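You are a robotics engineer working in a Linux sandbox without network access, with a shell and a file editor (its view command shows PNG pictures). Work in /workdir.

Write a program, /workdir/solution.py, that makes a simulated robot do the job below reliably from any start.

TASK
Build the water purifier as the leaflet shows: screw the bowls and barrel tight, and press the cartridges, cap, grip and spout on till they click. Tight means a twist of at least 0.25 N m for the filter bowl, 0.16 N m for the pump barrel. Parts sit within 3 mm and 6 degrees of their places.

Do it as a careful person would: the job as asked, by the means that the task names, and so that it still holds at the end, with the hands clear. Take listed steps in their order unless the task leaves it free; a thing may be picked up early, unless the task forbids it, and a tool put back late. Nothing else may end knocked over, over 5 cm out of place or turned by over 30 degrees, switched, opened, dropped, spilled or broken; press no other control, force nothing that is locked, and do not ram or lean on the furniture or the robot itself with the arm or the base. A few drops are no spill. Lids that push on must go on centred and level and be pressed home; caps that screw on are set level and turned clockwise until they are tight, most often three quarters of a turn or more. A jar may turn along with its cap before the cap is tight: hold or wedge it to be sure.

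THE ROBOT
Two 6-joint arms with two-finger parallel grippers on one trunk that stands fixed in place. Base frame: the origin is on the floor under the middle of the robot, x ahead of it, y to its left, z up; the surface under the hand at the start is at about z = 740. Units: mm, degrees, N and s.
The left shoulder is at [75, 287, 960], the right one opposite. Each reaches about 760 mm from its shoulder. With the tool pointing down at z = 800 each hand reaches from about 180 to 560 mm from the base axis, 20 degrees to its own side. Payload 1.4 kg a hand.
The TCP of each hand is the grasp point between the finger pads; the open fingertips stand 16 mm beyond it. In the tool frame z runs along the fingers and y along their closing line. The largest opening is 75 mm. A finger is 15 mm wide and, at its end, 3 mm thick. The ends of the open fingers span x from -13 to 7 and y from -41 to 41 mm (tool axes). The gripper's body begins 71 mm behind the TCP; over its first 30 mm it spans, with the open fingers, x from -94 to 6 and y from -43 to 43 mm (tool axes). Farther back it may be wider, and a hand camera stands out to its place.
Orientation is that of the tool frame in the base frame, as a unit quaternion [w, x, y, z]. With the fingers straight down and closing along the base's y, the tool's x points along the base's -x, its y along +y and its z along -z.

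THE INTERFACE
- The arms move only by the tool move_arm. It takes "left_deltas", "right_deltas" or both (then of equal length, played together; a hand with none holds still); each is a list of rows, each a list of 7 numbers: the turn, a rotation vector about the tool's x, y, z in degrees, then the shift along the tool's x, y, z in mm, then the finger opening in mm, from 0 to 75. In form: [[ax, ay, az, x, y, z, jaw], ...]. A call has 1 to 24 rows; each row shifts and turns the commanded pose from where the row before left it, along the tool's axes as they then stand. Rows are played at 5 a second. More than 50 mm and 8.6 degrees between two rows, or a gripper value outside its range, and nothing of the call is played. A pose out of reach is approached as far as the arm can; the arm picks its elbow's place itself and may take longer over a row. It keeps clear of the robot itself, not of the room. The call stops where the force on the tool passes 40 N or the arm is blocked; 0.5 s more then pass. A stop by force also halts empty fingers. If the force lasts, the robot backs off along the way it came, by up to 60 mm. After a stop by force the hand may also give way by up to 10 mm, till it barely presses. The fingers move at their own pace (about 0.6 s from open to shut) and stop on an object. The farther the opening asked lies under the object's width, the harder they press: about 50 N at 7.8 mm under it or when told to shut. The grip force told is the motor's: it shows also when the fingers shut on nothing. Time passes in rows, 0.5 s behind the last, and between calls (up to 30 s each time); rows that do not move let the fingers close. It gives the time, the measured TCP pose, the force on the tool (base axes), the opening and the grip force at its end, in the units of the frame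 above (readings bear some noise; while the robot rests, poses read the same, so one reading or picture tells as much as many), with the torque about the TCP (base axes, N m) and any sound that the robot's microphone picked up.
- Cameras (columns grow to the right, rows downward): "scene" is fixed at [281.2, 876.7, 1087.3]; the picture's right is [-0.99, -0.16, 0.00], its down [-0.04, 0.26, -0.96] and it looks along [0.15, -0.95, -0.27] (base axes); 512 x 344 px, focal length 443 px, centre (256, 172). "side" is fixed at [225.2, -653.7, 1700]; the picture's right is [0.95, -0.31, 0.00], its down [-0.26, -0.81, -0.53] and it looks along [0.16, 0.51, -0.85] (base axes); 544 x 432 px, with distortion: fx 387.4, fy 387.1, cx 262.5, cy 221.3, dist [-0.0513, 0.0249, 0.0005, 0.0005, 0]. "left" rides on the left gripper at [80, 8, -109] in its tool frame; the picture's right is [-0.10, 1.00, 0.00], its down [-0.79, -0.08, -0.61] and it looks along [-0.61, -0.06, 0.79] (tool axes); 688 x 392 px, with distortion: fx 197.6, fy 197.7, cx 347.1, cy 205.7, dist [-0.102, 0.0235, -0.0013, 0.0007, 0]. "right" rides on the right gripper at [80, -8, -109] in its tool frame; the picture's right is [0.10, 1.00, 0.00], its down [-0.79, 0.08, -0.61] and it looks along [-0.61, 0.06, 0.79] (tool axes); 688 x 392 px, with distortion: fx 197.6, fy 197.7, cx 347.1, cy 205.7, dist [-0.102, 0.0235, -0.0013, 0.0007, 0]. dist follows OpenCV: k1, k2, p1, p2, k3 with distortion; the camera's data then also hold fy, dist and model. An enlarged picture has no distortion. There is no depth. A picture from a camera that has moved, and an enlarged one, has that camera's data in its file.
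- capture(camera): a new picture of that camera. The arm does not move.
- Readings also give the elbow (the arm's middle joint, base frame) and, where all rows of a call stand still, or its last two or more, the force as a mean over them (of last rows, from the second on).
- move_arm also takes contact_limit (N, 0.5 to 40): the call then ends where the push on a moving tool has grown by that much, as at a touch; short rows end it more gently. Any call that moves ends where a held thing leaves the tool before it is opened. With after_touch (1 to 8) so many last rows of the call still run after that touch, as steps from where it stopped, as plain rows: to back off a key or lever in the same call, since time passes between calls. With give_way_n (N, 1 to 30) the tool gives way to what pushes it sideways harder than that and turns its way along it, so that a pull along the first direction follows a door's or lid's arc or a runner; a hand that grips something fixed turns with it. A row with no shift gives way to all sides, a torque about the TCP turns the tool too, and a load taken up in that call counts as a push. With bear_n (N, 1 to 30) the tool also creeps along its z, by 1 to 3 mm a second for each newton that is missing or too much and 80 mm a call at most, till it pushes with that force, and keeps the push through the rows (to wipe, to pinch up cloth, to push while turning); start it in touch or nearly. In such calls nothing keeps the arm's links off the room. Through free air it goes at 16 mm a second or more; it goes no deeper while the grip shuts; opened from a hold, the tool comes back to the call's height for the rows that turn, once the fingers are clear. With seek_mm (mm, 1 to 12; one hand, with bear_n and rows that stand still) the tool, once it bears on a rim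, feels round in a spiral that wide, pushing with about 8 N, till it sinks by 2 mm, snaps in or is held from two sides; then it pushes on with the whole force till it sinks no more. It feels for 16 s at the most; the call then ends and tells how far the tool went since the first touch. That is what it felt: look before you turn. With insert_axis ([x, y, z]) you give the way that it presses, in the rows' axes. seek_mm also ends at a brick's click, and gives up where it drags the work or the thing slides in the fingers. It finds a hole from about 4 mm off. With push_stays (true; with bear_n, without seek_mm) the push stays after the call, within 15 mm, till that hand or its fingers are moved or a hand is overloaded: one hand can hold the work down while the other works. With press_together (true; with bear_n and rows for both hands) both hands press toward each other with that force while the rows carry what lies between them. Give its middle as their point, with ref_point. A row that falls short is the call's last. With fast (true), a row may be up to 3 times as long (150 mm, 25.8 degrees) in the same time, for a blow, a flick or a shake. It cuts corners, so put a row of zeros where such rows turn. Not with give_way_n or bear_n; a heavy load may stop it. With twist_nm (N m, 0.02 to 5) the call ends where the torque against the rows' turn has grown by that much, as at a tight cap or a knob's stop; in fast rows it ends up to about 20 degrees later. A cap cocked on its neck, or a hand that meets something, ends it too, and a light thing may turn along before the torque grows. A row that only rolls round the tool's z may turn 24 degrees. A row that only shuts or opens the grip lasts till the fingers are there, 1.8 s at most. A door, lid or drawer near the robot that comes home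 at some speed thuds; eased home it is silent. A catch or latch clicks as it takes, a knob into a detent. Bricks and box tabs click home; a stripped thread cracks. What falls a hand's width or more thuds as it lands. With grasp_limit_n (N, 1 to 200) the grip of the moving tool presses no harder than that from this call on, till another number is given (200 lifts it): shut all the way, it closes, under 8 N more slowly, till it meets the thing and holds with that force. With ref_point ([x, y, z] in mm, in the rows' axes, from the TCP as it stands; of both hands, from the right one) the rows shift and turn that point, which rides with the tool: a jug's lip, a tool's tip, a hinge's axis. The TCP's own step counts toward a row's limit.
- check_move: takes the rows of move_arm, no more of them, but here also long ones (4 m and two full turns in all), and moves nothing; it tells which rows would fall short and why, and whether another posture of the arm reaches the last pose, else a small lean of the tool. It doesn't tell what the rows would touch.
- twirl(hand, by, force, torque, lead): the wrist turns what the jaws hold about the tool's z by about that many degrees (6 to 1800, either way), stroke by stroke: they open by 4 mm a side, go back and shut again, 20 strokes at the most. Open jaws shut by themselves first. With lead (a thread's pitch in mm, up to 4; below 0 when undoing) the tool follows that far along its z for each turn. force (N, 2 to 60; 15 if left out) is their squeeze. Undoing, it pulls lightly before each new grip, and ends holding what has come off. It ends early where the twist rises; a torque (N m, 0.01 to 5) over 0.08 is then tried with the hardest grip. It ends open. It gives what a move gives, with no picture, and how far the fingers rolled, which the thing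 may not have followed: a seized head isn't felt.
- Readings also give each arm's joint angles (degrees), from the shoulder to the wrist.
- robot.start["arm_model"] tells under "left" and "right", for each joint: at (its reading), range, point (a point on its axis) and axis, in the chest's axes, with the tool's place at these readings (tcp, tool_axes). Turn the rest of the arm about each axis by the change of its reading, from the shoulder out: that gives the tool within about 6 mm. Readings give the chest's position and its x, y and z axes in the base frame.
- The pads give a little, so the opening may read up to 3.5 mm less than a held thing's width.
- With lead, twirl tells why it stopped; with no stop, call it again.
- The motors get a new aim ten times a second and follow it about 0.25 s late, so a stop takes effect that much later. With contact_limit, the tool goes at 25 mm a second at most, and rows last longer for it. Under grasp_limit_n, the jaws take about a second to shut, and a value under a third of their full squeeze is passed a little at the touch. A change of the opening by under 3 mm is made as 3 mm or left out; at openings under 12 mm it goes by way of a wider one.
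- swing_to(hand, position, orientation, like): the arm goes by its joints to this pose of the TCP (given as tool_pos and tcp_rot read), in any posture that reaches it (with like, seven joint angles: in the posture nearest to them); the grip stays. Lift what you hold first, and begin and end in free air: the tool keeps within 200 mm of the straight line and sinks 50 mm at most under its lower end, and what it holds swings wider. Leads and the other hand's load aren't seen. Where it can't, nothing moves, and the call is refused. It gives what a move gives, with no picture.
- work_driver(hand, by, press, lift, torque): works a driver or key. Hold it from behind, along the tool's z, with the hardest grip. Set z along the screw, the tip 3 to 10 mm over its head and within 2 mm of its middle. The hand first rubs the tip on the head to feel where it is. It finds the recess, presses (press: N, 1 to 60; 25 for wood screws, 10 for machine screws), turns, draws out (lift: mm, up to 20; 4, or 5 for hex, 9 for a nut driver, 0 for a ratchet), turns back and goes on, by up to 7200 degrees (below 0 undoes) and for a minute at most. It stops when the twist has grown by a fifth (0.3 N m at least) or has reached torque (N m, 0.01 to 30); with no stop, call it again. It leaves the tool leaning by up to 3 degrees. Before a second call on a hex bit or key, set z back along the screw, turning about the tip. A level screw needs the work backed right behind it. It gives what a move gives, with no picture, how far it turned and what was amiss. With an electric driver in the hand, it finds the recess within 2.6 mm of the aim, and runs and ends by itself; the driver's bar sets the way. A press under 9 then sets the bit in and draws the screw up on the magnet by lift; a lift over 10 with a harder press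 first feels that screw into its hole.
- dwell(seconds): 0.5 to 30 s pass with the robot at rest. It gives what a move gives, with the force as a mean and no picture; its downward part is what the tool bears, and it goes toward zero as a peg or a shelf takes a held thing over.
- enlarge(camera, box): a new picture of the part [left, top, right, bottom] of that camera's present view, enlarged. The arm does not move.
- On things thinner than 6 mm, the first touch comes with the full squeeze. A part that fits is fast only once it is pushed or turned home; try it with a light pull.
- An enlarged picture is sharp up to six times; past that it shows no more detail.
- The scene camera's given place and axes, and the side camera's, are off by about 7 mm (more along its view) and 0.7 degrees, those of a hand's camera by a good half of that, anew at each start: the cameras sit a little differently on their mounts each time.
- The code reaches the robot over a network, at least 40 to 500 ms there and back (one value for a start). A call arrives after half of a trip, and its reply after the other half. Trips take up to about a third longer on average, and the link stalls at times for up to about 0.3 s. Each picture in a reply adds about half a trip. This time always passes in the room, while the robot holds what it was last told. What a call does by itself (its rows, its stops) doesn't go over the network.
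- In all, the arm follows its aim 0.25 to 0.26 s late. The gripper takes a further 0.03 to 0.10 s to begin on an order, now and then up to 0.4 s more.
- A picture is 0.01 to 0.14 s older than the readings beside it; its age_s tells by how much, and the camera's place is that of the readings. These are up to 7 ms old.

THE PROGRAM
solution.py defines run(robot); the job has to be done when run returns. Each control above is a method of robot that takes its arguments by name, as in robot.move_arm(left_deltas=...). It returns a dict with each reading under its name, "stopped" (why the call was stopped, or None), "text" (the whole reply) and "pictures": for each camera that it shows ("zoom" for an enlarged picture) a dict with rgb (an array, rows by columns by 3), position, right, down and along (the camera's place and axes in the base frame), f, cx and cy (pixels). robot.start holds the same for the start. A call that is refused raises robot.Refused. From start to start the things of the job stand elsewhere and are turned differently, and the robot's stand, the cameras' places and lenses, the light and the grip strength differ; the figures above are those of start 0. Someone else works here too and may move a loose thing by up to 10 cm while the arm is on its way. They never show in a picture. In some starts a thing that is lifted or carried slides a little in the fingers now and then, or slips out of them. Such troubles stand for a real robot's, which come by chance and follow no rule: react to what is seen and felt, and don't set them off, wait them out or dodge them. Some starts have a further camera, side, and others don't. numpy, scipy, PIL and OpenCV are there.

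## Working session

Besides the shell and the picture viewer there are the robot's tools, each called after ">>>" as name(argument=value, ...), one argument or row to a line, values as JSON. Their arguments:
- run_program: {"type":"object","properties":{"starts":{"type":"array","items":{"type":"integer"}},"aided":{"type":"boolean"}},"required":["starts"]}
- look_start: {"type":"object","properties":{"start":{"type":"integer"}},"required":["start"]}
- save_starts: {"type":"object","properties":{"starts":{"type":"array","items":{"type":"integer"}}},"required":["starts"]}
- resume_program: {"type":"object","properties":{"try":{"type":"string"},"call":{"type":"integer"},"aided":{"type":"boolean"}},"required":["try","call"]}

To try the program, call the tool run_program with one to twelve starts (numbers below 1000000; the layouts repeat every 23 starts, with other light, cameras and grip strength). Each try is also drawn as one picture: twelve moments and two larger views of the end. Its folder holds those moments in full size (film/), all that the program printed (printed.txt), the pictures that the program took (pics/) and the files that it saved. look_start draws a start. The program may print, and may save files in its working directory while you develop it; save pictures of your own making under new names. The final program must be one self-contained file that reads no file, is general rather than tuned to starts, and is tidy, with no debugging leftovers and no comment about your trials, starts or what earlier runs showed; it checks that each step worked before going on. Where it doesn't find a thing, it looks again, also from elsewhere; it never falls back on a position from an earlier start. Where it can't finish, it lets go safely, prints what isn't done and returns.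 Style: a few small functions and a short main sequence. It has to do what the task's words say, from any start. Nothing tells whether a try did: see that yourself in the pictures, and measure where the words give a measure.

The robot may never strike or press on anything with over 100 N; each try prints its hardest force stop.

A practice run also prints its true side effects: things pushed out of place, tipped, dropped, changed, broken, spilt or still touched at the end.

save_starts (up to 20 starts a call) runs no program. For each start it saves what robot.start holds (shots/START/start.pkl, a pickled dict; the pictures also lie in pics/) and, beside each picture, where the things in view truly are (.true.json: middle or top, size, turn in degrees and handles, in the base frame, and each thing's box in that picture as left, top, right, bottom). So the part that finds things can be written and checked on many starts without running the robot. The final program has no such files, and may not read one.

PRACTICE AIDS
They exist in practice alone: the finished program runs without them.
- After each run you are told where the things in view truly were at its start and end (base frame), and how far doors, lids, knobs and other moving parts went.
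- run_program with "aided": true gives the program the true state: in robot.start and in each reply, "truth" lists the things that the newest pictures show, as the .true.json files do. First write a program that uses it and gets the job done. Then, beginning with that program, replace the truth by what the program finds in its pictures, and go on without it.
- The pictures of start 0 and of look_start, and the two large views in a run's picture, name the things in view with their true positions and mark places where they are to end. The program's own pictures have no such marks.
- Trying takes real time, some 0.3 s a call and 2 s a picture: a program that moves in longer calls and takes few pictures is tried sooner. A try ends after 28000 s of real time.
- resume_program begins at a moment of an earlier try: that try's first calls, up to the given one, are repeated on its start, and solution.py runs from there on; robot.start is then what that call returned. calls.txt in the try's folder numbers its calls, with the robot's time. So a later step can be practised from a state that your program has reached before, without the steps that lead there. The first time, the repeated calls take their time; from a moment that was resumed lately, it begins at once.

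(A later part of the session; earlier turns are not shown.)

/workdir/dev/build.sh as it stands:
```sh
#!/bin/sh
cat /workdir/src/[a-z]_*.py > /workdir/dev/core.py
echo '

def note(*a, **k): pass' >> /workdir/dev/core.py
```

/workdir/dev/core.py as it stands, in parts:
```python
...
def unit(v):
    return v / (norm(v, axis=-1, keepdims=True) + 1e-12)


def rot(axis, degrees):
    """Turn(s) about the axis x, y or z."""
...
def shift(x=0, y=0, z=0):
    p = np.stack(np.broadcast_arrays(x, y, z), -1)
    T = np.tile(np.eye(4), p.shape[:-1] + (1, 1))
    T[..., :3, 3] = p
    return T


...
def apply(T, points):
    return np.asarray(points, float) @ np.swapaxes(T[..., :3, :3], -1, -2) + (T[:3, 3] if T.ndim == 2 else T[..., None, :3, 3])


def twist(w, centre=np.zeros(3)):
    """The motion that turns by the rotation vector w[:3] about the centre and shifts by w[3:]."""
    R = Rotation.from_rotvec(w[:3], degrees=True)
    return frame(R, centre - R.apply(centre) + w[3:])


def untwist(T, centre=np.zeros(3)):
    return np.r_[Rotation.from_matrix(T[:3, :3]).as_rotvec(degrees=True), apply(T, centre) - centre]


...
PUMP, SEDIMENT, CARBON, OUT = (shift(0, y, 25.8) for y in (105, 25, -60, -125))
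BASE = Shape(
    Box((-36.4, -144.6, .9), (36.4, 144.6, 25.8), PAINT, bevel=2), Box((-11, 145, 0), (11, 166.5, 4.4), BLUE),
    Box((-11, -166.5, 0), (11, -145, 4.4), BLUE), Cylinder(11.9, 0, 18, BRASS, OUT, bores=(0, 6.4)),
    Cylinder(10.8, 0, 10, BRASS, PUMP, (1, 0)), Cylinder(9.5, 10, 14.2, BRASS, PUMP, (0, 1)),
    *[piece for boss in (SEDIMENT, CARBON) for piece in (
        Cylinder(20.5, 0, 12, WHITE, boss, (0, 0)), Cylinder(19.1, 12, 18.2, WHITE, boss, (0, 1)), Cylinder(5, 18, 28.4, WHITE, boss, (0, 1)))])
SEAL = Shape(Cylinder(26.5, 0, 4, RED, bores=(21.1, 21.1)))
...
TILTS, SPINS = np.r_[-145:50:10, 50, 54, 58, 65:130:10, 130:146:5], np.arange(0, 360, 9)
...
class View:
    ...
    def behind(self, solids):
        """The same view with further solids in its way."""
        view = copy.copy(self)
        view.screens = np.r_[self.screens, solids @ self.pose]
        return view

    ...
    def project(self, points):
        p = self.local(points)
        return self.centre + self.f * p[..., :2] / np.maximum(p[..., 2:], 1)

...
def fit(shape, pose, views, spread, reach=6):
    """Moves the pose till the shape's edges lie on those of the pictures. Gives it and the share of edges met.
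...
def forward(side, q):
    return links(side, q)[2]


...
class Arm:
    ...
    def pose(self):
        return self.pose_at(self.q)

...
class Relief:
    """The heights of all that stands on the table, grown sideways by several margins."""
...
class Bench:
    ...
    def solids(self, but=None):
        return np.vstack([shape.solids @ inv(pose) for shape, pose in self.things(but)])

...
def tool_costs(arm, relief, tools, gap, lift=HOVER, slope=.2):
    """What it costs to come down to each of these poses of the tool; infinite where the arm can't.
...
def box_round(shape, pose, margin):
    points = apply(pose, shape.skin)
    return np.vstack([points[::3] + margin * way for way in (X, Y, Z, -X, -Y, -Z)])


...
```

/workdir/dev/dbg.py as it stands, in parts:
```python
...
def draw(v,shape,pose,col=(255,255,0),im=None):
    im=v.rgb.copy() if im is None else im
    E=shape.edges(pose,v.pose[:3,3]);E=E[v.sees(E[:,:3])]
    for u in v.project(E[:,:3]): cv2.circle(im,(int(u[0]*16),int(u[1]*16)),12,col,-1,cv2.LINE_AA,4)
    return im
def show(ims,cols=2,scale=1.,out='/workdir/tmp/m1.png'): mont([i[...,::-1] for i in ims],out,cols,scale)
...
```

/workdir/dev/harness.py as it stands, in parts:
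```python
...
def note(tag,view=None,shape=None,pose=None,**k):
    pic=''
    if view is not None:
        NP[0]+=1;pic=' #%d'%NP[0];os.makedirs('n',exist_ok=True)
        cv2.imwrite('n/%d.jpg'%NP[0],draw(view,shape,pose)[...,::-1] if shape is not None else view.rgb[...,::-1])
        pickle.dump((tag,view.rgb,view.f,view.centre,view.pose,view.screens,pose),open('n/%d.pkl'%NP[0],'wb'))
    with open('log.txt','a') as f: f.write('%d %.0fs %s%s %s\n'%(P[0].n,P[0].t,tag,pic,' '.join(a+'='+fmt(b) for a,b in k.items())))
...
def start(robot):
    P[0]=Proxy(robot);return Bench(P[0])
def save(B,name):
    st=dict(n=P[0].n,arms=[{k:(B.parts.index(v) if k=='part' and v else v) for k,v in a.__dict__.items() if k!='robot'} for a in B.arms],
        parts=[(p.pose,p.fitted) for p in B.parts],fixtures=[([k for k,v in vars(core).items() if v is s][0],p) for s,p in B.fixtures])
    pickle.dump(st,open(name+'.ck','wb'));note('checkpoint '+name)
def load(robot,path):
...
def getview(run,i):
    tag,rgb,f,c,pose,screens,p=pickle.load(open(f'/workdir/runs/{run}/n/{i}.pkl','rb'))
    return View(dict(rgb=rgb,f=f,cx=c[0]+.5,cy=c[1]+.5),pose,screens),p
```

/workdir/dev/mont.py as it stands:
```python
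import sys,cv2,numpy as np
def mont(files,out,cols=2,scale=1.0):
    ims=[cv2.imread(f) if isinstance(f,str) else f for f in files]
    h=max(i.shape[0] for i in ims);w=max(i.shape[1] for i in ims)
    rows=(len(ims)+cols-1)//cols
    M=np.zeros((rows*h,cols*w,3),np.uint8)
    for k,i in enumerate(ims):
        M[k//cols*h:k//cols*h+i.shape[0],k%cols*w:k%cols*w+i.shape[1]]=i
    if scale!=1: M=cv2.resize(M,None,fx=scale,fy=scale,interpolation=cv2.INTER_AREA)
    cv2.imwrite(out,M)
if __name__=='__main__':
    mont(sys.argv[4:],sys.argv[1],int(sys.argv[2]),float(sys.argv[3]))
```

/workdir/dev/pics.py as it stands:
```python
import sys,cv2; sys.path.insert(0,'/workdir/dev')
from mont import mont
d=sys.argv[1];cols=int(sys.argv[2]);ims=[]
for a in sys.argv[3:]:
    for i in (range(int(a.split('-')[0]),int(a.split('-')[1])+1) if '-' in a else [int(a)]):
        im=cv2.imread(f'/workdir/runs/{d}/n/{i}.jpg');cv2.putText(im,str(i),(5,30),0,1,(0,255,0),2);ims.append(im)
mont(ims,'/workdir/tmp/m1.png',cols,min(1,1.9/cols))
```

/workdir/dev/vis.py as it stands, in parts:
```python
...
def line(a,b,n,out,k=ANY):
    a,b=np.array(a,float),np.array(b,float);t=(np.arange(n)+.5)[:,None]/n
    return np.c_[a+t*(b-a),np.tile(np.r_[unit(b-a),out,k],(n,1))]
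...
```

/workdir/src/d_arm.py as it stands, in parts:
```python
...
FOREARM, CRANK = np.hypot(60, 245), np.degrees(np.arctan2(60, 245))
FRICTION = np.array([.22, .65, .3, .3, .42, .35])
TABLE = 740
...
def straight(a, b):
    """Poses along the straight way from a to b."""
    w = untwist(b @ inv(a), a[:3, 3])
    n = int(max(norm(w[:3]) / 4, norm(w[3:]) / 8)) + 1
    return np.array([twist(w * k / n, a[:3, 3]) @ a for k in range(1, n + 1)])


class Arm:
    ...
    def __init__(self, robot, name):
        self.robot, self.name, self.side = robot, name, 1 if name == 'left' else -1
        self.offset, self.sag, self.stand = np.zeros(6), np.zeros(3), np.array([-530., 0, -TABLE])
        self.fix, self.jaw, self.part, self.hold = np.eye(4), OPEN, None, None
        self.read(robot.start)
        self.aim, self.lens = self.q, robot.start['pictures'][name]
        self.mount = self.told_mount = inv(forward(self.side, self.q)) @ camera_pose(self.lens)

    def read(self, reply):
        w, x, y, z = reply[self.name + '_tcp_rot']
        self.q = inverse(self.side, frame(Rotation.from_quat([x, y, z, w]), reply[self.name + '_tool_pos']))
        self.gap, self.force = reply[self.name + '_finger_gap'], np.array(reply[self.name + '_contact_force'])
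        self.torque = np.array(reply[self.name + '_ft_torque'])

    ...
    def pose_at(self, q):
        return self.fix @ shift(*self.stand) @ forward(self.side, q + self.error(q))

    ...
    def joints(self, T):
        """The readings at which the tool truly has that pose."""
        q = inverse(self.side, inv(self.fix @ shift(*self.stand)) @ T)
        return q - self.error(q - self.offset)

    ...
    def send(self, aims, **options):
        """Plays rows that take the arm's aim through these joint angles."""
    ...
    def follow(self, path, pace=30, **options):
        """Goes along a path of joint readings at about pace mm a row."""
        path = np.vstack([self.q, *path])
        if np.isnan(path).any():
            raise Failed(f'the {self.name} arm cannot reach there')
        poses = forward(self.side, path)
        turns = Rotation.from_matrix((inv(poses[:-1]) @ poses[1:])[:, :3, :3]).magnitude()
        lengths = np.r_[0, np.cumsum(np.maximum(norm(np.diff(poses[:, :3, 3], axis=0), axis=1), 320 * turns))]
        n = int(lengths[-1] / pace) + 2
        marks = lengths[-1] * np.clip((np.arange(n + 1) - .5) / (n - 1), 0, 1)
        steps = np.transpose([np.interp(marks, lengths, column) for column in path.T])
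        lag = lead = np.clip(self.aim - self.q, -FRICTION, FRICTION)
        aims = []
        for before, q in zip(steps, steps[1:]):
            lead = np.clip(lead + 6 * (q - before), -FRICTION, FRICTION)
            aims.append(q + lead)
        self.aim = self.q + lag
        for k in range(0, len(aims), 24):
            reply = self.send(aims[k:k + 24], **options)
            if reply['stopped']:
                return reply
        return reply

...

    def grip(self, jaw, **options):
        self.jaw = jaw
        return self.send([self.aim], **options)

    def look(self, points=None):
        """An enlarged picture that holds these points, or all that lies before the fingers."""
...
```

View /workdir/tmp/m1.png

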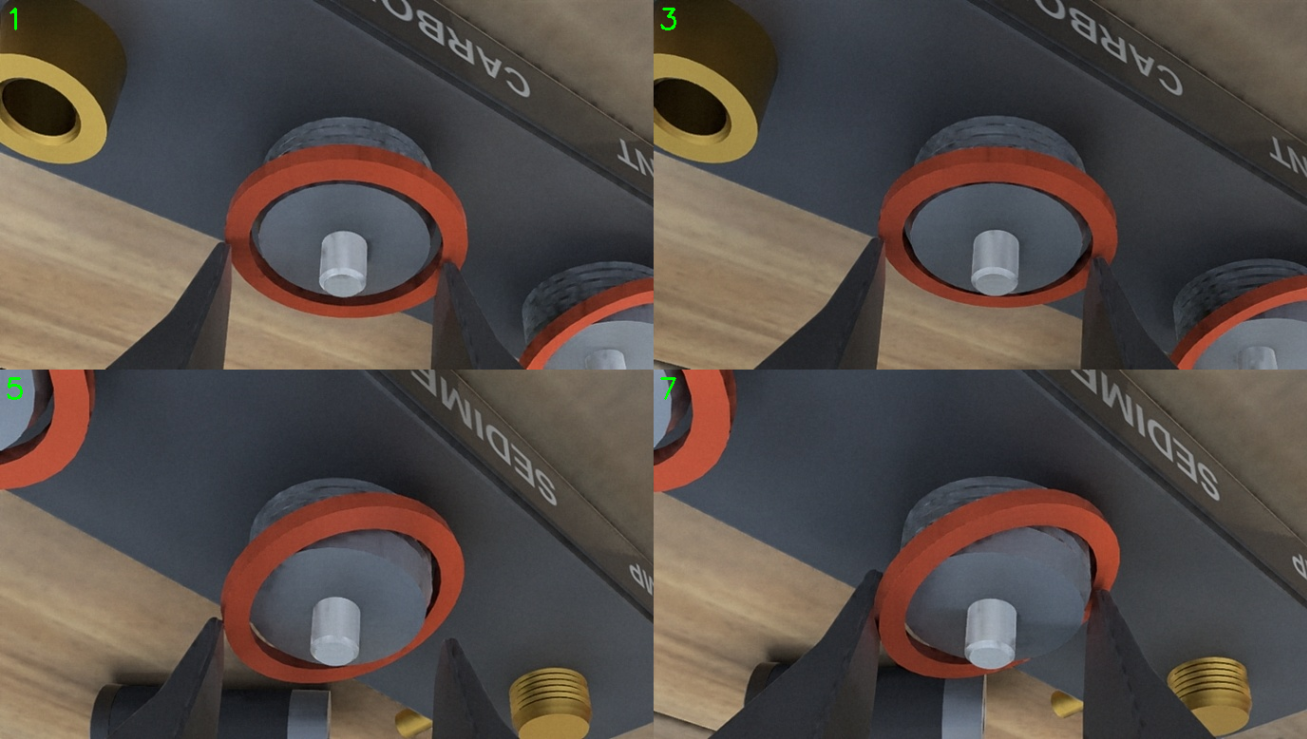

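```bash
cd /workdir && cat > tmp/t9.py <<'EOF'
import sys; sys.path.insert(0,'/workdir/dev')
from harness import *
B=load(None,'020_start0/seals');arm=B.arms[1];ims=[]
for i in (1,5):
    v,_=getview('020_start0',i);tool=v.pose@inv(arm.mount)
    im=draw(v,BASE,np.eye(4))
    for s in (-1,1):
        for a,b in (((7,23,-20),(7,23,16)),((7,23,16),(-3,23,16)),((-3,23,16),(-20,23,0)),((7,25.7,16),(7,30,-10))):
            p=v.project(apply(tool,np.array([a,b])*[1,s,1]));cv2.line(im,tuple(np.int32(p[0])),tuple(np.int32(p[1])),(0,255,0))
    ims.append(im)
show(ims,2,1.2)
print(untwist(arm.mount@inv(arm.told_mount)))
L=pickle.load(open('/workdir/runs/020_start0/L.pkl','rb'))
T=[];D=[]
for tag,aim,q,F,M,ja in L:
    P=forward(-1,q);J=np.array([untwist(forward(-1,q+.01*e)@inv(P),P[:3,3])/.01 for e in np.eye(6)])
    T.append(J[:,:3]@M+J[:,3:]@F*57.3/1000);D.append(np.radians(q-aim))
T=np.array(T);D=np.array(D)
for j in range(6): print(j,np.polyfit(D[:,j],T[:,j],1),np.corrcoef(D[:,j],T[:,j])[0,1],np.ptp(np.degrees(D[:,j])))
print(L[10][2],L[10][5],L[11][2],L[11][5],L[12][2],L[12][5])
EOF
python3 tmp/t9.py
```

```text
[-0.2  -0.13 -0.2  -0.56  2.86 -2.78]
0 [20.3  0. ] 0.2019023800693894 0.702028717633393
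1 [99.99  0.46] 0.935784673945493 3.049745149315079
2 [60.39  0.92] 0.5127422586655308 1.9265053908418541
3 [ 4.26 -0.09] 0.1712997619582406 4.743448245489141
4 [ 4.13 -0.02] 0.13995611188810916 0.7969597662825842
5 [ 1.91 -0.  ] 0.2972654080196609 0.8043203015951996
[24.2  51.06 72.21 38.42 -2.28 -3.45] [24.2, 51.1, 0.0, 72.1, 38.5, 87.7, -3.4] [24.2  51.08 72.24 38.37 -2.28 -3.45] [24.2, 51.1, 0.0, 72.1, 38.4, 87.7, -3.4] [24.13 51.12 72.55 37.67 -2.25 -3.55] [24.1, 51.1, 0.0, 72.6, 37.6, 87.7, -3.5]
```

View /workdir/tmp/m1.png

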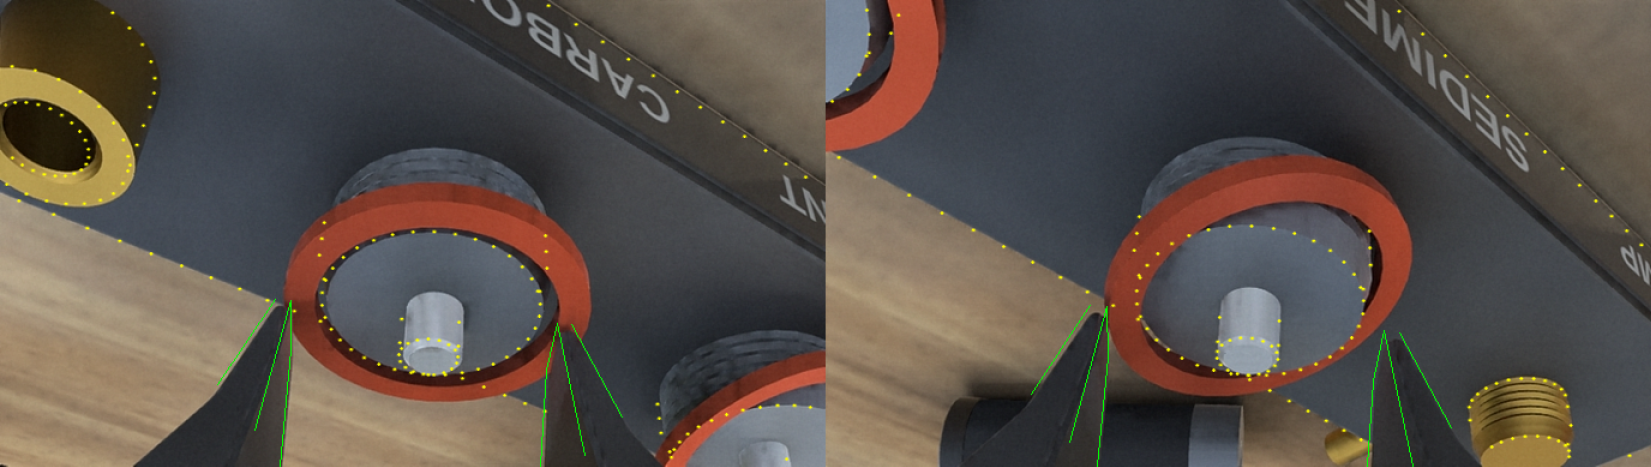

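```bash
cd /workdir && python3 - <<'EOF'
p='src/d_arm.py';s=open(p).read()
s=s.replace("FRICTION = np.array([.22, .65, .3, .3, .42, .35])","FRICTION = np.array([.28, .6, .22, .22, .42, .35])\nSTIFFNESS = np.array([80, 80, 80, 10, 10, 10])")
s=s.replace("self.aim, self.lens = self.q, robot.start['pictures'][name]","self.aim, self.lead, self.lens = self.q, np.zeros(6), robot.start['pictures'][name]")
a=s.index("        lag = lead = np.clip");b=s.index("    def grip(")
s=s[:a]+'''        aims, bias = [], self.aim - self.q - self.lead
        for before, q in zip(steps, steps[1:]):
            self.lead = np.clip(self.lead + 8 * (q - before), -FRICTION, FRICTION)
            aims.append(q + self.lead + bias)
        for k in range(0, len(aims), 24):
            reply = self.send(aims[k:k + 24], **options)
            if reply['stopped']:
                break
        return reply

    def move(self, T, pace=20, **options):
        """Takes the tool straight to a pose."""
        return self.follow(self.joints(straight(self.pose, T)), pace, **options)

    def step(self, T, point, **options):
        """A short move towards a pose that heeds the place of one point more than the tool's slant."""
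        w = untwist(T @ inv(self.pose), point)
        w[:3] *= max(1 - .4 / norm(w[:3]), 0)
        return self.follow([self.joints(twist(w, point) @ self.pose)], **options)

    def strain(self, q, point, force, torque=np.zeros(3)):
        """How far the aim must lie beyond q for the tool to push and twist so at that point (N, N m)."""
        motions = np.array([untwist(T, point) for T in self.pose_at(q + .01 * np.eye(6)) @ inv(self.pose_at(q))]) * 100
        return np.degrees((motions[:, :3] @ torque + np.degrees(motions[:, 3:]) @ force / 1000) / STIFFNESS)

'''+s[b:]
open(p,'w').write(s)
EOF
sh dev/build.sh
cat > solution.py <<'EOF'
import sys; sys.path.insert(0,'/workdir/dev')
from harness import *
@guarded
def run(robot):
    B=load(robot,'020_start0/seals');arm=B.arms[1];L=[];arm.lead=np.zeros(6)
    def rec(tag,r):
        L.append((tag,arm.aim.copy(),arm.q.copy(),arm.force.copy(),arm.torque.copy(),r[arm.name+'_joint angles']));pickle.dump(L,open('L.pkl','wb'))
    for boss in (CARBON,SEDIMENT):
        tools=boss@shift(z=4)@rot('z',SPINS)@rot('y',165)@shift(-4,0,-16)
        tool=tools[tool_costs(arm,Relief([]),tools,46).argmin()];pt=boss[:3,3]+20*Z
        arm.jaw=46;arm.move(shift(z=60)@tool);arm.move(shift(z=40)@tool,8)
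        box=box_round(SEAL,boss@shift(z=5),22)
        for h in (34,29,26,23,22,22,22,22):
            v=arm.look(box);seen,met=fit(BASE,np.eye(4),[v.behind(SEAL.solids@inv(boss@shift(z=16)))],[.4,.4,.4,3,3,3],14);arm.fix=inv(seen)@arm.fix
            off=untwist(arm.pose@inv(tool),pt)
            note('see',met=met,off=off,fix=untwist(seen,boss[:3,3]),gap=arm.gap)
            if off[5]<25 and norm(off[3:5])<.7: break
            r=arm.step(shift(z=h)@tool,pt)
        for h in (16,10,4,0,-5,-10,-15,-20):
            g=shift(z=h)@tool;r=arm.send([arm.aim+arm.joints(g)-arm.joints(shift(z={16:22,10:16,4:10,0:4}.get(h,h+5))@tool)])
            note('push',arm.look(box) if h in(16,4,-20) else None,h=h,at=untwist(arm.pose@inv(tool),boss[:3,3]),F=arm.force,M=arm.torque*100)
        arm.send([arm.joints(shift(z=10)@tool)]);arm.move(shift(z=50)@tool,10);note('after',arm.look(box))
    tool=shift(-15,-18,26)@rot('z',20)@rot('y',140)@shift(-7,0,-16);pt=np.array([-15,-18,26.])
    arm.jaw=0;arm.move(shift(z=50)@tool);arm.move(shift(z=8)@tool,8);arm.move(shift(z=-4)@tool,4)
    q0,a0=arm.q,arm.aim
    for F,M in [((0,0,-f),(0,0,0)) for f in (0,4,8,12,16,20,24)]+[((3,0,-20),(0,0,0)),((-3,0,-20),(0,0,0)),((0,3,-20),(0,0,0)),((0,-3,-20),(0,0,0)),((0,0,-10),(0,0,0)),((0,0,0),(0,0,0))]:
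        g=a0+arm.strain(q0,pt,np.array(F),np.array(M));r=arm.send([(g+arm.aim)/2,g,g,g,g]);rec('F',r)
        note('force',want=np.array(F),d=arm.aim-arm.q,at=untwist(arm.pose@inv(tool),pt),F=arm.force,M=arm.torque*100)
        if r['stopped']: break
    arm.move(shift(z=50)@tool,10)
    save(B,'seals')
EOF
```

```text
(no output)
```

>>> resume_program(
  try="020_start0",
  call=225,
)

```text
start 0: the program ran to its end; ended at 327 s after 32 calls; force stops 0; side effects: none; picture: runs/021_start0/film.png
truly, at the start (base frame, mm): bowl seal middle [450.0, -288.0, 752.0], turned -90.0 degrees; bowl seal middle [450.0, -372.0, 752.0], turned -90.0 degrees; pump piston middle [560.0, 210.0, 806.0], turned -90.0 degrees; sediment cartridge middle [383.0, -9.0, 756.0], turned -63.0 degrees; carbon cartridge middle [615.0, 27.0, 756.0], turned -49.0 degrees; filter bowl middle [381.0, -492.0, 767.0], turned 25.0 degrees; filter bowl middle [543.0, -371.0, 767.0], turned 85.0 degrees; pump barrel middle [302.0, 174.0, 756.0], turned -18.0 degrees; barrel cap middle [380.0, 353.0, 747.0], turned 163.0 degrees; pump grip middle [415.0, 178.0, 755.0], turned -10.0 degrees; purifier spout middle [672.0, -201.0, 747.0], turned -150.0 degrees
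truly, at the end (base frame, mm): bowl seal middle [509.0, -4.0, 779.0], turned -87.0 degrees; bowl seal middle [511.0, -90.0, 781.0], turned -42.0 degrees; pump piston middle [560.0, 210.0, 806.0], turned -90.0 degrees; sediment cartridge middle [383.0, -9.0, 756.0], turned -63.0 degrees; carbon cartridge middle [615.0, 27.0, 756.0], turned -49.0 degrees; filter bowl middle [381.0, -492.0, 767.0], turned 25.0 degrees; filter bowl middle [543.0, -371.0, 767.0], turned 85.0 degrees; pump barrel middle [302.0, 174.0, 756.0], turned -18.0 degrees; barrel cap middle [380.0, 353.0, 747.0], turned 163.0 degrees; pump grip middle [415.0, 178.0, 755.0], turned -10.0 degrees; purifier spout middle [672.0, -201.0, 747.0], turned -150.0 degrees; leaflet middle [871.0, -2.0, 873.0], turned -90.0 degrees
EXC ^^^^^^^^^^^^^^^^^^^^^^^^^^^^^^^^^^^^^^^^^^
  File "/workdir/dev/core.py", line 530, in follow
    raise Failed(f'the {self.name} arm cannot reach there')
core.Failed: the right arm cannot reach there
```

```bash
cd /workdir && cat runs/021_start0/log.txt; python3 dev/pics.py 021_start0 4 1-8
```

```text
228 307s see met=0.46 off=[0.5 -0.5 0.3 -0.1 4.2 48.5] fix=[-0.1 -0.0 -0.2 0.5 -2.9 -1.0] gap=46.50
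230 309s see met=0.61 off=[0.4 -0.1 0.3 -0.9 1.5 34.5] fix=[-0.1 -0.2 -0.1 0.5 -0.5 0.6] gap=46.50
232 310s see met=0.60 off=[0.4 -0.2 0.2 0.9 -0.9 29.1] fix=[0.0 0.0 -0.0 -0.3 -0.1 0.3] gap=46.50
234 311s see met=0.59 off=[0.4 -0.2 0.2 -1.0 -1.8 24.5] fix=[-0.1 0.2 0.3 -1.0 2.3 -0.3] gap=46.50
236 312s see met=0.59 off=[0.1 0.1 -0.1 -1.6 -1.9 20.8] fix=[0.0 0.1 -0.0 -0.2 0.0 0.2] gap=46.50
238 314s see met=0.60 off=[0.3 -0.3 -0.0 1.9 -0.1 21.8] fix=[0.0 -0.0 -0.0 0.1 0.3 0.1] gap=46.50
240 315s see met=0.61 off=[0.4 -0.4 0.0 2.3 0.7 22.0] fix=[0.1 -0.1 0.0 0.1 0.3 0.3] gap=46.50
242 316s see met=0.60 off=[-0.0 0.3 -0.0 -2.7 -1.3 17.6] fix=[-0.1 0.0 0.1 0.0 -0.5 -0.2] gap=46.50
245 318s push #1 h=16 at=[0.1 0.0 0.1 -0.4 1.5 23.2] F=[-1.5 -1.6 0.6] M=[1.0 4.0 2.0]
246 319s push h=10 at=[0.2 -0.1 0.3 0.9 2.5 19.2] F=[0.4 -0.3 1.4] M=[0.0 4.0 5.0]
248 320s push #2 h=4 at=[0.3 -0.3 0.2 1.8 2.5 14.6] F=[2.5 0.0 4.0] M=[3.0 0.0 -1.0]
249 321s push h=0 at=[0.2 -0.3 0.3 2.0 2.9 14.2] F=[-0.1 0.3 3.1] M=[-1.0 0.0 2.0]
250 322s push h=-5 at=[0.3 -0.3 0.3 1.8 3.0 14.0] F=[-0.1 -0.2 5.7] M=[-1.0 4.0 1.0]
251 322s push h=-10 at=[0.3 -0.3 0.3 1.8 3.0 13.8] F=[-0.2 -0.5 7.5] M=[0.0 4.0 0.0]
252 323s push h=-15 at=[0.3 -0.4 0.3 1.8 3.0 13.6] F=[0.0 -0.5 9.5] M=[-1.0 0.0 5.0]
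254 324s push #3 h=-20 at=[0.3 -0.4 0.1 1.8 2.6 12.8] F=[-1.0 -1.2 10.6] M=[2.0 11.0 2.0]
257 327s after #4 
257 327s EXC Traceback (most recent call last):
  File "/workdir/dev/harness.py", line 48, in run
    try: f(robot)
         ~^^^^^^^
  File "solution.py", line 11, in run
    arm.jaw=46;arm.move(shift(z=60)@tool);arm.move(shift(z=40)@tool,8)
               ~~~~~~~~^^^^^^^^^^^^^^^^^^
  File "/workdir/dev/core.py", line 549, in move
    return self.follow(self.joints(straight(self.pose, T)), pace, **options)
           ~~~~~~~~~~~^^^^^^^^^^^^^^^^^^^^^^^^^^^^^^^^^^^^^^^^^^^^^^^^^^^^^^
  File "/workdir/dev/core.py", line 530, in follow
    raise Failed(f'the {self.name} arm cannot reach there')
core.Failed: the right arm cannot reach there
 [ WARN:0@0.011] global loadsave.cpp:275 findDecoder imread_('/workdir/runs/021_start0/n/5.jpg'): can't open/read file: check file path/integrity
[ WARN:0@0.012] global loadsave.cpp:275 findDecoder imread_('/workdir/runs/021_start0/n/6.jpg'): can't open/read file: check file path/integrity
[ WARN:0@0.012] global loadsave.cpp:275 findDecoder imread_('/workdir/runs/021_start0/n/7.jpg'): can't open/read file: check file path/integrity
[ WARN:0@0.012] global loadsave.cpp:275 findDecoder imread_('/workdir/runs/021_start0/n/8.jpg'): can't open/read file: check file path/integrity
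Traceback (most recent call last):
  File "/workdir/dev/pics.py", line 7, in <module>
    mont(ims,'/workdir/tmp/m1.png',cols,min(1,1.9/cols))
    ~~~~^^^^^^^^^^^^^^^^^^^^^^^^^^^^^^^^^^^^^^^^^^^^^^^^
  File "/workdir/dev/mont.py", line 4, in mont
    h=max(i.shape[0] for i in ims);w=max(i.shape[1] for i in ims)
  File "/workdir/dev/mont.py", line 4, in <genexpr>
    h=max(i.shape[0] for i in ims);w=max(i.shape[1] for i in ims)
          ^^^^^^^
AttributeError: 'NoneType' object has no attribute 'shape'
```

View /workdir/tmp/m1.png

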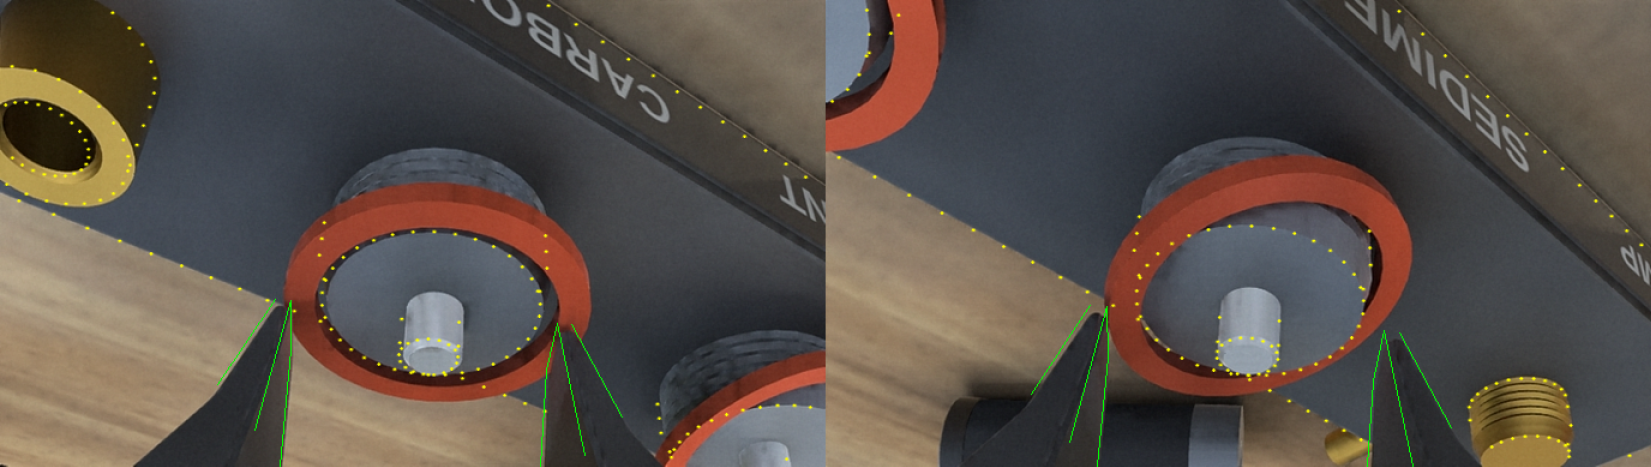

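```bash
cd /workdir && python3 - <<'EOF'
p='src/d_arm.py';s=open(p).read()
a=s.index("    def step(");b=s.index("    def strain(")
s=s[:a]+'''    def land(self, T, point, H=15, A=3, pace=5, **options):
        """Comes down to a pose with all joints sliding, the one way in which the arm stops twice at the same place."""
        turns = A * unit(np.array(list(itertools.product((-1, -.4, .4, 1), repeat=3))))
        ways = np.array([[twist(share * np.r_[turn, H * Z], point) @ T for share in (1, .5)] for turn in turns])
        q = self.joints(ways)
        best = np.nan_to_num((abs(q[:, 0] - self.joints(T)) / FRICTION)[:, :5].min(1)).argmax()
        return self.follow([q[best], self.joints(T)], pace, **options)

'''+s[b:]
open(p,'w').write(s)
EOF
sh dev/build.sh
cat > solution.py <<'EOF'
import sys; sys.path.insert(0,'/workdir/dev')
from harness import *
@guarded
def run(robot):
    B=load(robot,'020_start0/seals');arm=B.arms[1];L=[];arm.lead=np.zeros(6)
    rng=np.random.default_rng(0)
    for pos,tilt in (((0,-60,70),40),((-20,0,150),35)):
        tool=shift(*pos)@rot('z',25)@rot('y',180-tilt);pt=np.array(pos)-10*Z
        arm.move(shift(z=30)@arm.pose);arm.move(shift(z=20)@tool)
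        for H,A,pace in ((15,3,5),(15,3,9),(10,2,4),(20,4,8),(15,3,3)):
            E=[]
            for k in range(8):
                T=shift(*rng.uniform(-1,1,3))@tool
                arm.land(T,pt,H,A,pace);E.append(untwist(arm.pose@inv(T),pt))
            E=np.array(E);note('land',par=(H,A,pace),first=E[0],rms=np.sqrt((E[1:]**2).mean(0))*10)
        E=[]
        for k in range(4):
            arm.land(tool,pt);arm.land(tool,pt);a=arm.pose;arm.follow([arm.joints(shift(z=-4)@a)],4);note('down4',d=untwist(arm.pose@inv(a),pt))
    tool=shift(-15,-18,26)@rot('z',20)@rot('y',140)@shift(-7,0,-16);pt=np.array([-15,-18,26.])
    arm.jaw=0;arm.move(shift(z=50)@tool);arm.move(shift(z=8)@tool,8);arm.move(shift(z=-4)@tool,4)
    q0,a0=arm.q,arm.aim
    for F,M in [((0,0,-f),(0,0,0)) for f in (0,4,8,12,16,20,24)]+[((3,0,-20),(0,0,0)),((-3,0,-20),(0,0,0)),((0,3,-20),(0,0,0)),((0,-3,-20),(0,0,0)),((0,0,-10),(0,0,0)),((0,0,0),(0,0,0))]:
        g=a0+arm.strain(q0,pt,np.array(F),np.array(M));r=arm.send([(g+arm.aim)/2,g,g,g,g])
        note('force',want=np.array(F),d=arm.aim-arm.q,at=untwist(arm.pose@inv(tool),pt),F=arm.force,M=arm.torque*100)
        if r['stopped']: break
    arm.move(shift(z=50)@tool,10)
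    save(B,'seals')
EOF
```

```text
(no output)
```

>>> resume_program(
  try="020_start0",
  call=225,
)

```text
start 0: the program ran to its end; ended at 561 s after 125 calls; force stops 0; side effects: none; picture: runs/022_start0/film.png
truly, at the start (base frame, mm): bowl seal middle [450.0, -288.0, 752.0], turned -90.0 degrees; bowl seal middle [450.0, -372.0, 752.0], turned -90.0 degrees; pump piston middle [560.0, 210.0, 806.0], turned -90.0 degrees; sediment cartridge middle [383.0, -9.0, 756.0], turned -63.0 degrees; carbon cartridge middle [615.0, 27.0, 756.0], turned -49.0 degrees; filter bowl middle [381.0, -492.0, 767.0], turned 25.0 degrees; filter bowl middle [543.0, -371.0, 767.0], turned 85.0 degrees; pump barrel middle [302.0, 174.0, 756.0], turned -18.0 degrees; barrel cap middle [380.0, 353.0, 747.0], turned 163.0 degrees; pump grip middle [415.0, 178.0, 755.0], turned -10.0 degrees; purifier spout middle [672.0, -201.0, 747.0], turned -150.0 degrees
truly, at the end (base frame, mm): bowl seal middle [509.0, -4.0, 779.0], turned -87.0 degrees; bowl seal middle [511.0, -89.0, 781.0], turned -42.0 degrees; pump piston middle [560.0, 210.0, 806.0], turned -90.0 degrees; sediment cartridge middle [383.0, -9.0, 756.0], turned -63.0 degrees; carbon cartridge middle [615.0, 27.0, 756.0], turned -49.0 degrees; filter bowl middle [381.0, -492.0, 767.0], turned 25.0 degrees; filter bowl middle [543.0, -371.0, 767.0], turned 85.0 degrees; pump barrel middle [302.0, 174.0, 756.0], turned -18.0 degrees; barrel cap middle [380.0, 353.0, 747.0], turned 163.0 degrees; pump grip middle [415.0, 178.0, 755.0], turned -10.0 degrees; purifier spout middle [672.0, -201.0, 747.0], turned -150.0 degrees; leaflet middle [871.0, -2.0, 873.0], turned -90.0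 degrees
```

```bash
cd /workdir && cat runs/022_start0/log.txt
```

```text
235 326s land par=(15, 3, 5) first=[-0.0 -0.6 -0.1 -3.0 -3.0 2.9] rms=[1.8 2.0 0.9 10.9 7.1 6.1]
243 339s land par=(15, 3, 9) first=[-0.2 -0.0 -0.0 -0.6 0.1 -0.4] rms=[2.1 1.7 1.3 20.7 8.9 9.9]
251 355s land par=(10, 2, 4) first=[0.1 -0.2 -0.1 0.5 0.7 -0.2] rms=[1.3 3.1 0.9 8.8 6.7 9.5]
259 371s land par=(20, 4, 8) first=[0.3 0.5 0.1 0.6 -0.4 -1.3] rms=[2.3 1.2 1.7 8.9 15.9 11.8]
267 397s land par=(15, 3, 3) first=[0.1 0.2 0.1 0.2 0.8 0.1] rms=[2.1 2.9 1.5 14.5 6.1 17.8]
270 402s down4 d=[-0.2 0.3 -0.0 -0.5 -0.7 -3.6]
273 408s down4 d=[0.0 0.3 0.0 -0.4 -0.4 -4.0]
276 413s down4 d=[-0.3 0.6 0.1 -1.5 -1.0 -5.5]
279 419s down4 d=[0.2 0.4 0.1 0.0 -1.4 -4.2]
289 440s land par=(15, 3, 5) first=[0.4 -0.3 -0.0 -0.2 0.5 4.5] rms=[1.1 1.1 1.0 6.8 3.4 13.8]
297 453s land par=(15, 3, 9) first=[0.1 -0.4 -0.1 0.1 -0.5 2.1] rms=[2.9 2.5 1.0 10.8 7.2 21.7]
305 469s land par=(10, 2, 4) first=[-0.2 0.1 -0.0 -0.2 -0.1 0.3] rms=[2.0 2.2 1.6 11.2 4.4 7.2]
313 485s land par=(20, 4, 8) first=[0.2 0.0 -0.0 1.6 0.4 0.8] rms=[2.5 1.2 1.4 8.1 9.3 10.6]
321 511s land par=(15, 3, 3) first=[0.2 0.2 0.4 -0.2 0.3 -0.8] rms=[1.9 1.1 2.4 6.5 7.8 9.3]
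324 516s down4 d=[-0.1 0.2 0.0 -0.2 -0.3 -2.3]
327 522s down4 d=[0.1 -0.1 0.0 0.8 0.9 -0.5]
330 527s down4 d=[-0.0 0.0 0.0 0.3 0.2 -0.5]
333 533s down4 d=[0.0 -0.1 -0.0 0.2 0.8 -0.1]
337 540s force want=[0.0 0.0 0.0] d=[-0.1 2.0 1.1 -2.7 -0.3 -0.5] at=[-0.2 0.4 -0.2 -0.4 -1.8 -0.4] F=[-2.6 -0.5 5.0] M=[0.0 4.0 -4.0]
338 541s force want=[0.0 0.0 -4.0] d=[-0.1 3.3 1.9 0.1 -0.5 -0.3] at=[-0.4 0.5 -0.0 -0.9 -2.2 -1.2] F=[-4.2 -0.3 12.1] M=[3.0 -7.0 -7.0]
339 543s force want=[0.0 0.0 -8.0] d=[-0.1 4.8 2.3 3.5 -0.7 -0.2] at=[-0.3 0.3 0.1 -1.9 -2.4 -2.0] F=[-4.5 -2.3 14.4] M=[5.0 -13.0 -1.0]
340 544s force want=[0.0 0.0 -12.0] d=[-0.1 6.2 3.1 6.3 -1.0 -0.3] at=[-0.5 0.5 0.1 -2.8 -2.8 -2.9] F=[-3.9 -0.6 17.2] M=[4.0 -8.0 0.0]
341 546s force want=[0.0 0.0 -16.0] d=[-0.2 7.5 3.8 8.8 -1.3 -0.2] at=[-0.8 0.9 0.1 -5.1 -4.3 -4.9] F=[-2.6 -1.6 20.2] M=[3.0 -9.0 -9.0]
342 548s force want=[0.0 0.0 -20.0] d=[-0.1 8.7 4.5 11.4 -1.4 -0.2] at=[-1.1 1.6 0.2 -7.8 -6.1 -8.8] F=[-5.4 -1.8 24.1] M=[6.0 -22.0 -5.0]
343 549s force want=[0.0 0.0 -24.0] d=[-0.1 9.8 5.4 13.8 -1.7 -0.2] at=[-1.5 2.1 0.2 -9.9 -7.3 -11.9] F=[-3.0 -0.2 26.2] M=[10.0 -23.0 -1.0]
344 551s force want=[3.0 0.0 -20.0] d=[-0.6 8.7 3.5 8.6 -0.2 -0.5] at=[-0.9 0.9 -0.0 -5.7 -6.0 -5.9] F=[-5.2 -0.6 25.1] M=[-1.0 -12.0 -5.0]
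345 553s force want=[-3.0 0.0 -20.0] d=[0.3 9.0 4.9 14.9 -2.9 0.1] at=[-1.2 1.8 0.4 -10.3 -5.5 -10.7] F=[0.8 -0.7 22.9] M=[8.0 -20.0 -4.0]
346 554s force want=[0.0 3.0 -20.0] d=[0.6 8.6 4.1 9.6 -3.8 0.5] at=[-0.6 1.3 0.6 -7.7 -1.9 -6.4] F=[-5.2 -5.0 25.2] M=[8.0 -21.0 -4.0]
347 556s force want=[0.0 -3.0 -20.0] d=[-0.8 9.1 4.6 13.7 1.3 -0.9] at=[-1.1 1.3 0.0 -7.0 -8.2 -7.9] F=[-1.0 3.1 23.1] M=[5.0 -9.0 -6.0]
348 557s force want=[0.0 0.0 -10.0] d=[0.0 5.7 2.1 5.7 -0.5 -0.2] at=[0.0 0.2 0.3 -2.3 -2.8 -2.3] F=[-2.6 -0.3 16.3] M=[0.0 -8.0 -7.0]
349 559s force want=[0.0 0.0 0.0] d=[-0.0 2.2 -0.1 -0.9 0.0 -0.3] at=[0.3 -0.3 0.1 -0.5 -1.8 -0.6] F=[-5.0 -1.9 8.1] M=[1.0 -6.0 -3.0]
350 561s checkpoint seals 
```

```bash
cd /workdir && cat > solution.py <<'EOF'
import sys; sys.path.insert(0,'/workdir/dev')
from harness import *
@guarded
def run(robot):
    B=load(robot,'020_start0/seals');arm=B.arms[1];arm.lead=np.zeros(6)
    for boss in (CARBON,SEDIMENT):
        tools=boss@shift(z=4)@rot('z',SPINS)@rot('y',150)@shift(-6,0,-16)
        tool=tools[tool_costs(arm,Relief([]),tools,46).argmin()];pt=boss[:3,3]+20*Z
        arm.jaw=44;arm.move(shift(z=50)@tool)
        box=box_round(SEAL,boss@shift(z=5),22)
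        for k in range(6):
            arm.land(shift(z=(30 if k==0 else 22))@tool,pt)
            v=arm.look(box);seen,met=fit(BASE,np.eye(4),[v.behind(SEAL.solids@inv(boss@shift(z=16)))],[.4,.4,.4,3,3,3],14);arm.fix=inv(seen)@arm.fix
            off=untwist(arm.pose@inv(tool),pt)
            note('see',met=met,off=off,fix=untwist(seen,boss[:3,3]),gap=arm.gap)
            if k and abs(off[3:]@tool[:3,1])<.7: break
        for k in range(3):
            r=arm.send([arm.aim]*2,bear_n=12,seek_mm=4,insert_axis=list(map(float,-arm.pose[2,:3])));arm.aim=arm.q
            note('push',arm.look(box),at=untwist(arm.pose@inv(tool),boss[:3,3]),F=arm.force,M=arm.torque*100,text=[l for l in r['text'].split('\n') if not l.startswith(('left','right','chest'))])
        arm.move(shift(z=50)@tool,10);note('after',arm.look(box),at=untwist(arm.pose@inv(tool),boss[:3,3]))
    save(B,'seals')
EOF
```

```text
(no output)
```

>>> resume_program(
  try="020_start0",
  call=225,
)

```text
start 0: the program ran to its end; ended at 413 s after 32 calls; force stops 0; side effects: none; picture: runs/023_start0/film.png
truly, at the start (base frame, mm): bowl seal middle [450.0, -288.0, 752.0], turned -90.0 degrees; bowl seal middle [450.0, -372.0, 752.0], turned -90.0 degrees; pump piston middle [560.0, 210.0, 806.0], turned -90.0 degrees; sediment cartridge middle [383.0, -9.0, 756.0], turned -63.0 degrees; carbon cartridge middle [615.0, 27.0, 756.0], turned -49.0 degrees; filter bowl middle [381.0, -492.0, 767.0], turned 25.0 degrees; filter bowl middle [543.0, -371.0, 767.0], turned 85.0 degrees; pump barrel middle [302.0, 174.0, 756.0], turned -18.0 degrees; barrel cap middle [380.0, 353.0, 747.0], turned 163.0 degrees; pump grip middle [415.0, 178.0, 755.0], turned -10.0 degrees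; purifier spout middle [672.0, -201.0, 747.0], turned -150.0 degrees
truly, at the end (base frame, mm): bowl seal middle [510.0, -3.0, 779.0], turned -100.0 degrees; bowl seal middle [510.0, -90.0, 778.0], turned -44.0 degrees; pump piston middle [560.0, 210.0, 806.0], turned -90.0 degrees; sediment cartridge middle [383.0, -9.0, 756.0], turned -63.0 degrees; carbon cartridge middle [615.0, 27.0, 756.0], turned -49.0 degrees; filter bowl middle [381.0, -492.0, 767.0], turned 25.0 degrees; filter bowl middle [543.0, -371.0, 767.0], turned 85.0 degrees; pump barrel middle [302.0, 174.0, 756.0], turned -18.0 degrees; barrel cap middle [380.0, 353.0, 747.0], turned 163.0 degrees; pump grip middle [415.0, 178.0, 755.0], turned -10.0 degrees; purifier spout middle [672.0, -201.0, 747.0], turned -150.0 degrees; leaflet middle [871.0, -2.0, 873.0], turned -90.0 degrees
```

```bash
cd /workdir && cat runs/023_start0/log.txt; python3 dev/pics.py 023_start0 4 1-8
```

```text
228 309s see met=0.65 off=[-0.0 -0.6 -0.4 -1.6 3.4 33.2] fix=[0.1 0.0 0.0 0.8 -3.0 -0.3] gap=43.50
230 312s see met=0.60 off=[0.5 0.2 0.1 0.4 -2.5 23.0] fix=[-0.1 -0.1 0.2 -1.0 2.2 -0.2] gap=43.50
232 314s see met=0.59 off=[-0.3 -0.3 -0.1 -0.3 1.2 21.6] fix=[0.1 0.1 -0.1 1.3 -2.0 -0.3] gap=43.50
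234 317s see met=0.60 off=[0.3 0.2 0.2 0.2 -0.6 22.5] fix=[-0.1 -0.0 0.1 -1.0 2.0 -0.0] gap=43.50
235 324s ! stopped=stopped in row 2 (right hand): it sank and bears again, or is held from two sides; the commanded pose is now the measured one sound=[]
236 324s push #1 at=[2.6 -4.7 -0.0 21.1 9.6 -1.8] F=[0.4 -1.2 0.0] M=[0.0 -5.0 -2.0] text=['time_s: 324.0', 'the right tool went since the first touch: [14.4, 8.0, -16.7]', 'stopped in row 2 (right hand): it sank and bears again, or is held from two sides; the commanded pose is now the measured one']
238 342s push #2 at=[2.4 -5.2 0.4 22.9 11.5 -3.4] F=[-4.2 -3.4 11.0] M=[14.0 12.0 23.0] text=['time_s: 342.2', 'the right tool went since the first touch: [0.7, 0.7, -0.1]']
240 359s push #3 at=[2.3 -4.9 0.1 23.3 12.3 -3.5] F=[-3.5 -1.6 12.0] M=[17.0 22.0 7.0] text=['time_s: 359.1', 'the right tool went since the first touch: [0.7, 0.6, 0.0]']
242 361s after #4 at=[-0.1 0.0 -0.0 -4.0 -2.3 24.2]
245 366s see met=0.80 off=[-0.2 0.2 0.3 -3.0 0.1 28.7] fix=[0.0 0.1 -0.6 1.9 -1.7 0.9] gap=43.50
247 368s see met=0.81 off=[0.2 -0.2 0.1 1.7 2.2 22.5] fix=[-0.1 0.0 -0.1 -0.1 0.2 -0.0] gap=43.50
249 371s see met=0.80 off=[0.1 0.2 0.2 0.5 0.7 21.5] fix=[-0.0 -0.1 -0.1 -0.4 -0.6 0.0] gap=43.50
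250 375s ! stopped=stopped in row 2 (right hand): it sank and bears again, or is held from two sides; the commanded pose is now the measured one sound=[]
251 375s push #5 at=[1.1 -1.2 0.2 7.7 4.1 4.3] F=[-0.4 1.6 2.0] M=[-2.0 5.0 -2.0] text=['time_s: 375.2', 'the right tool went since the first touch: [5.4, 1.8, -16.9]', 'stopped in row 2 (right hand): it sank and bears again, or is held from two sides; the commanded pose is now the measured one']
252 392s ! stopped=stopped in row 2 (right hand): it sank and bears again, or is held from two sides; the commanded pose is now the measured one sound=[]
253 392s push #6 at=[7.8 -5.8 1.6 12.1 11.1 -1.6] F=[0.8 0.6 -0.1] M=[3.0 -2.0 2.0] text=['time_s: 392.0', 'the right tool went since the first touch: [2.6, 4.9, -6.5]', 'stopped in row 2 (right hand): it sank and bears again, or is held from two sides; the commanded pose is now the measured one']
255 410s push #7 at=[10.9 -13.7 0.3 15.0 15.6 -4.1] F=[-1.4 -2.2 8.3] M=[-16.0 -18.0 -7.0] text=['time_s: 410.2', 'the right tool went since the first touch: [1.8, 0.7, -1.8]']
257 413s after #8 at=[-3.8 6.8 1.2 -27.3 -10.6 13.2]
257 413s checkpoint seals 
```

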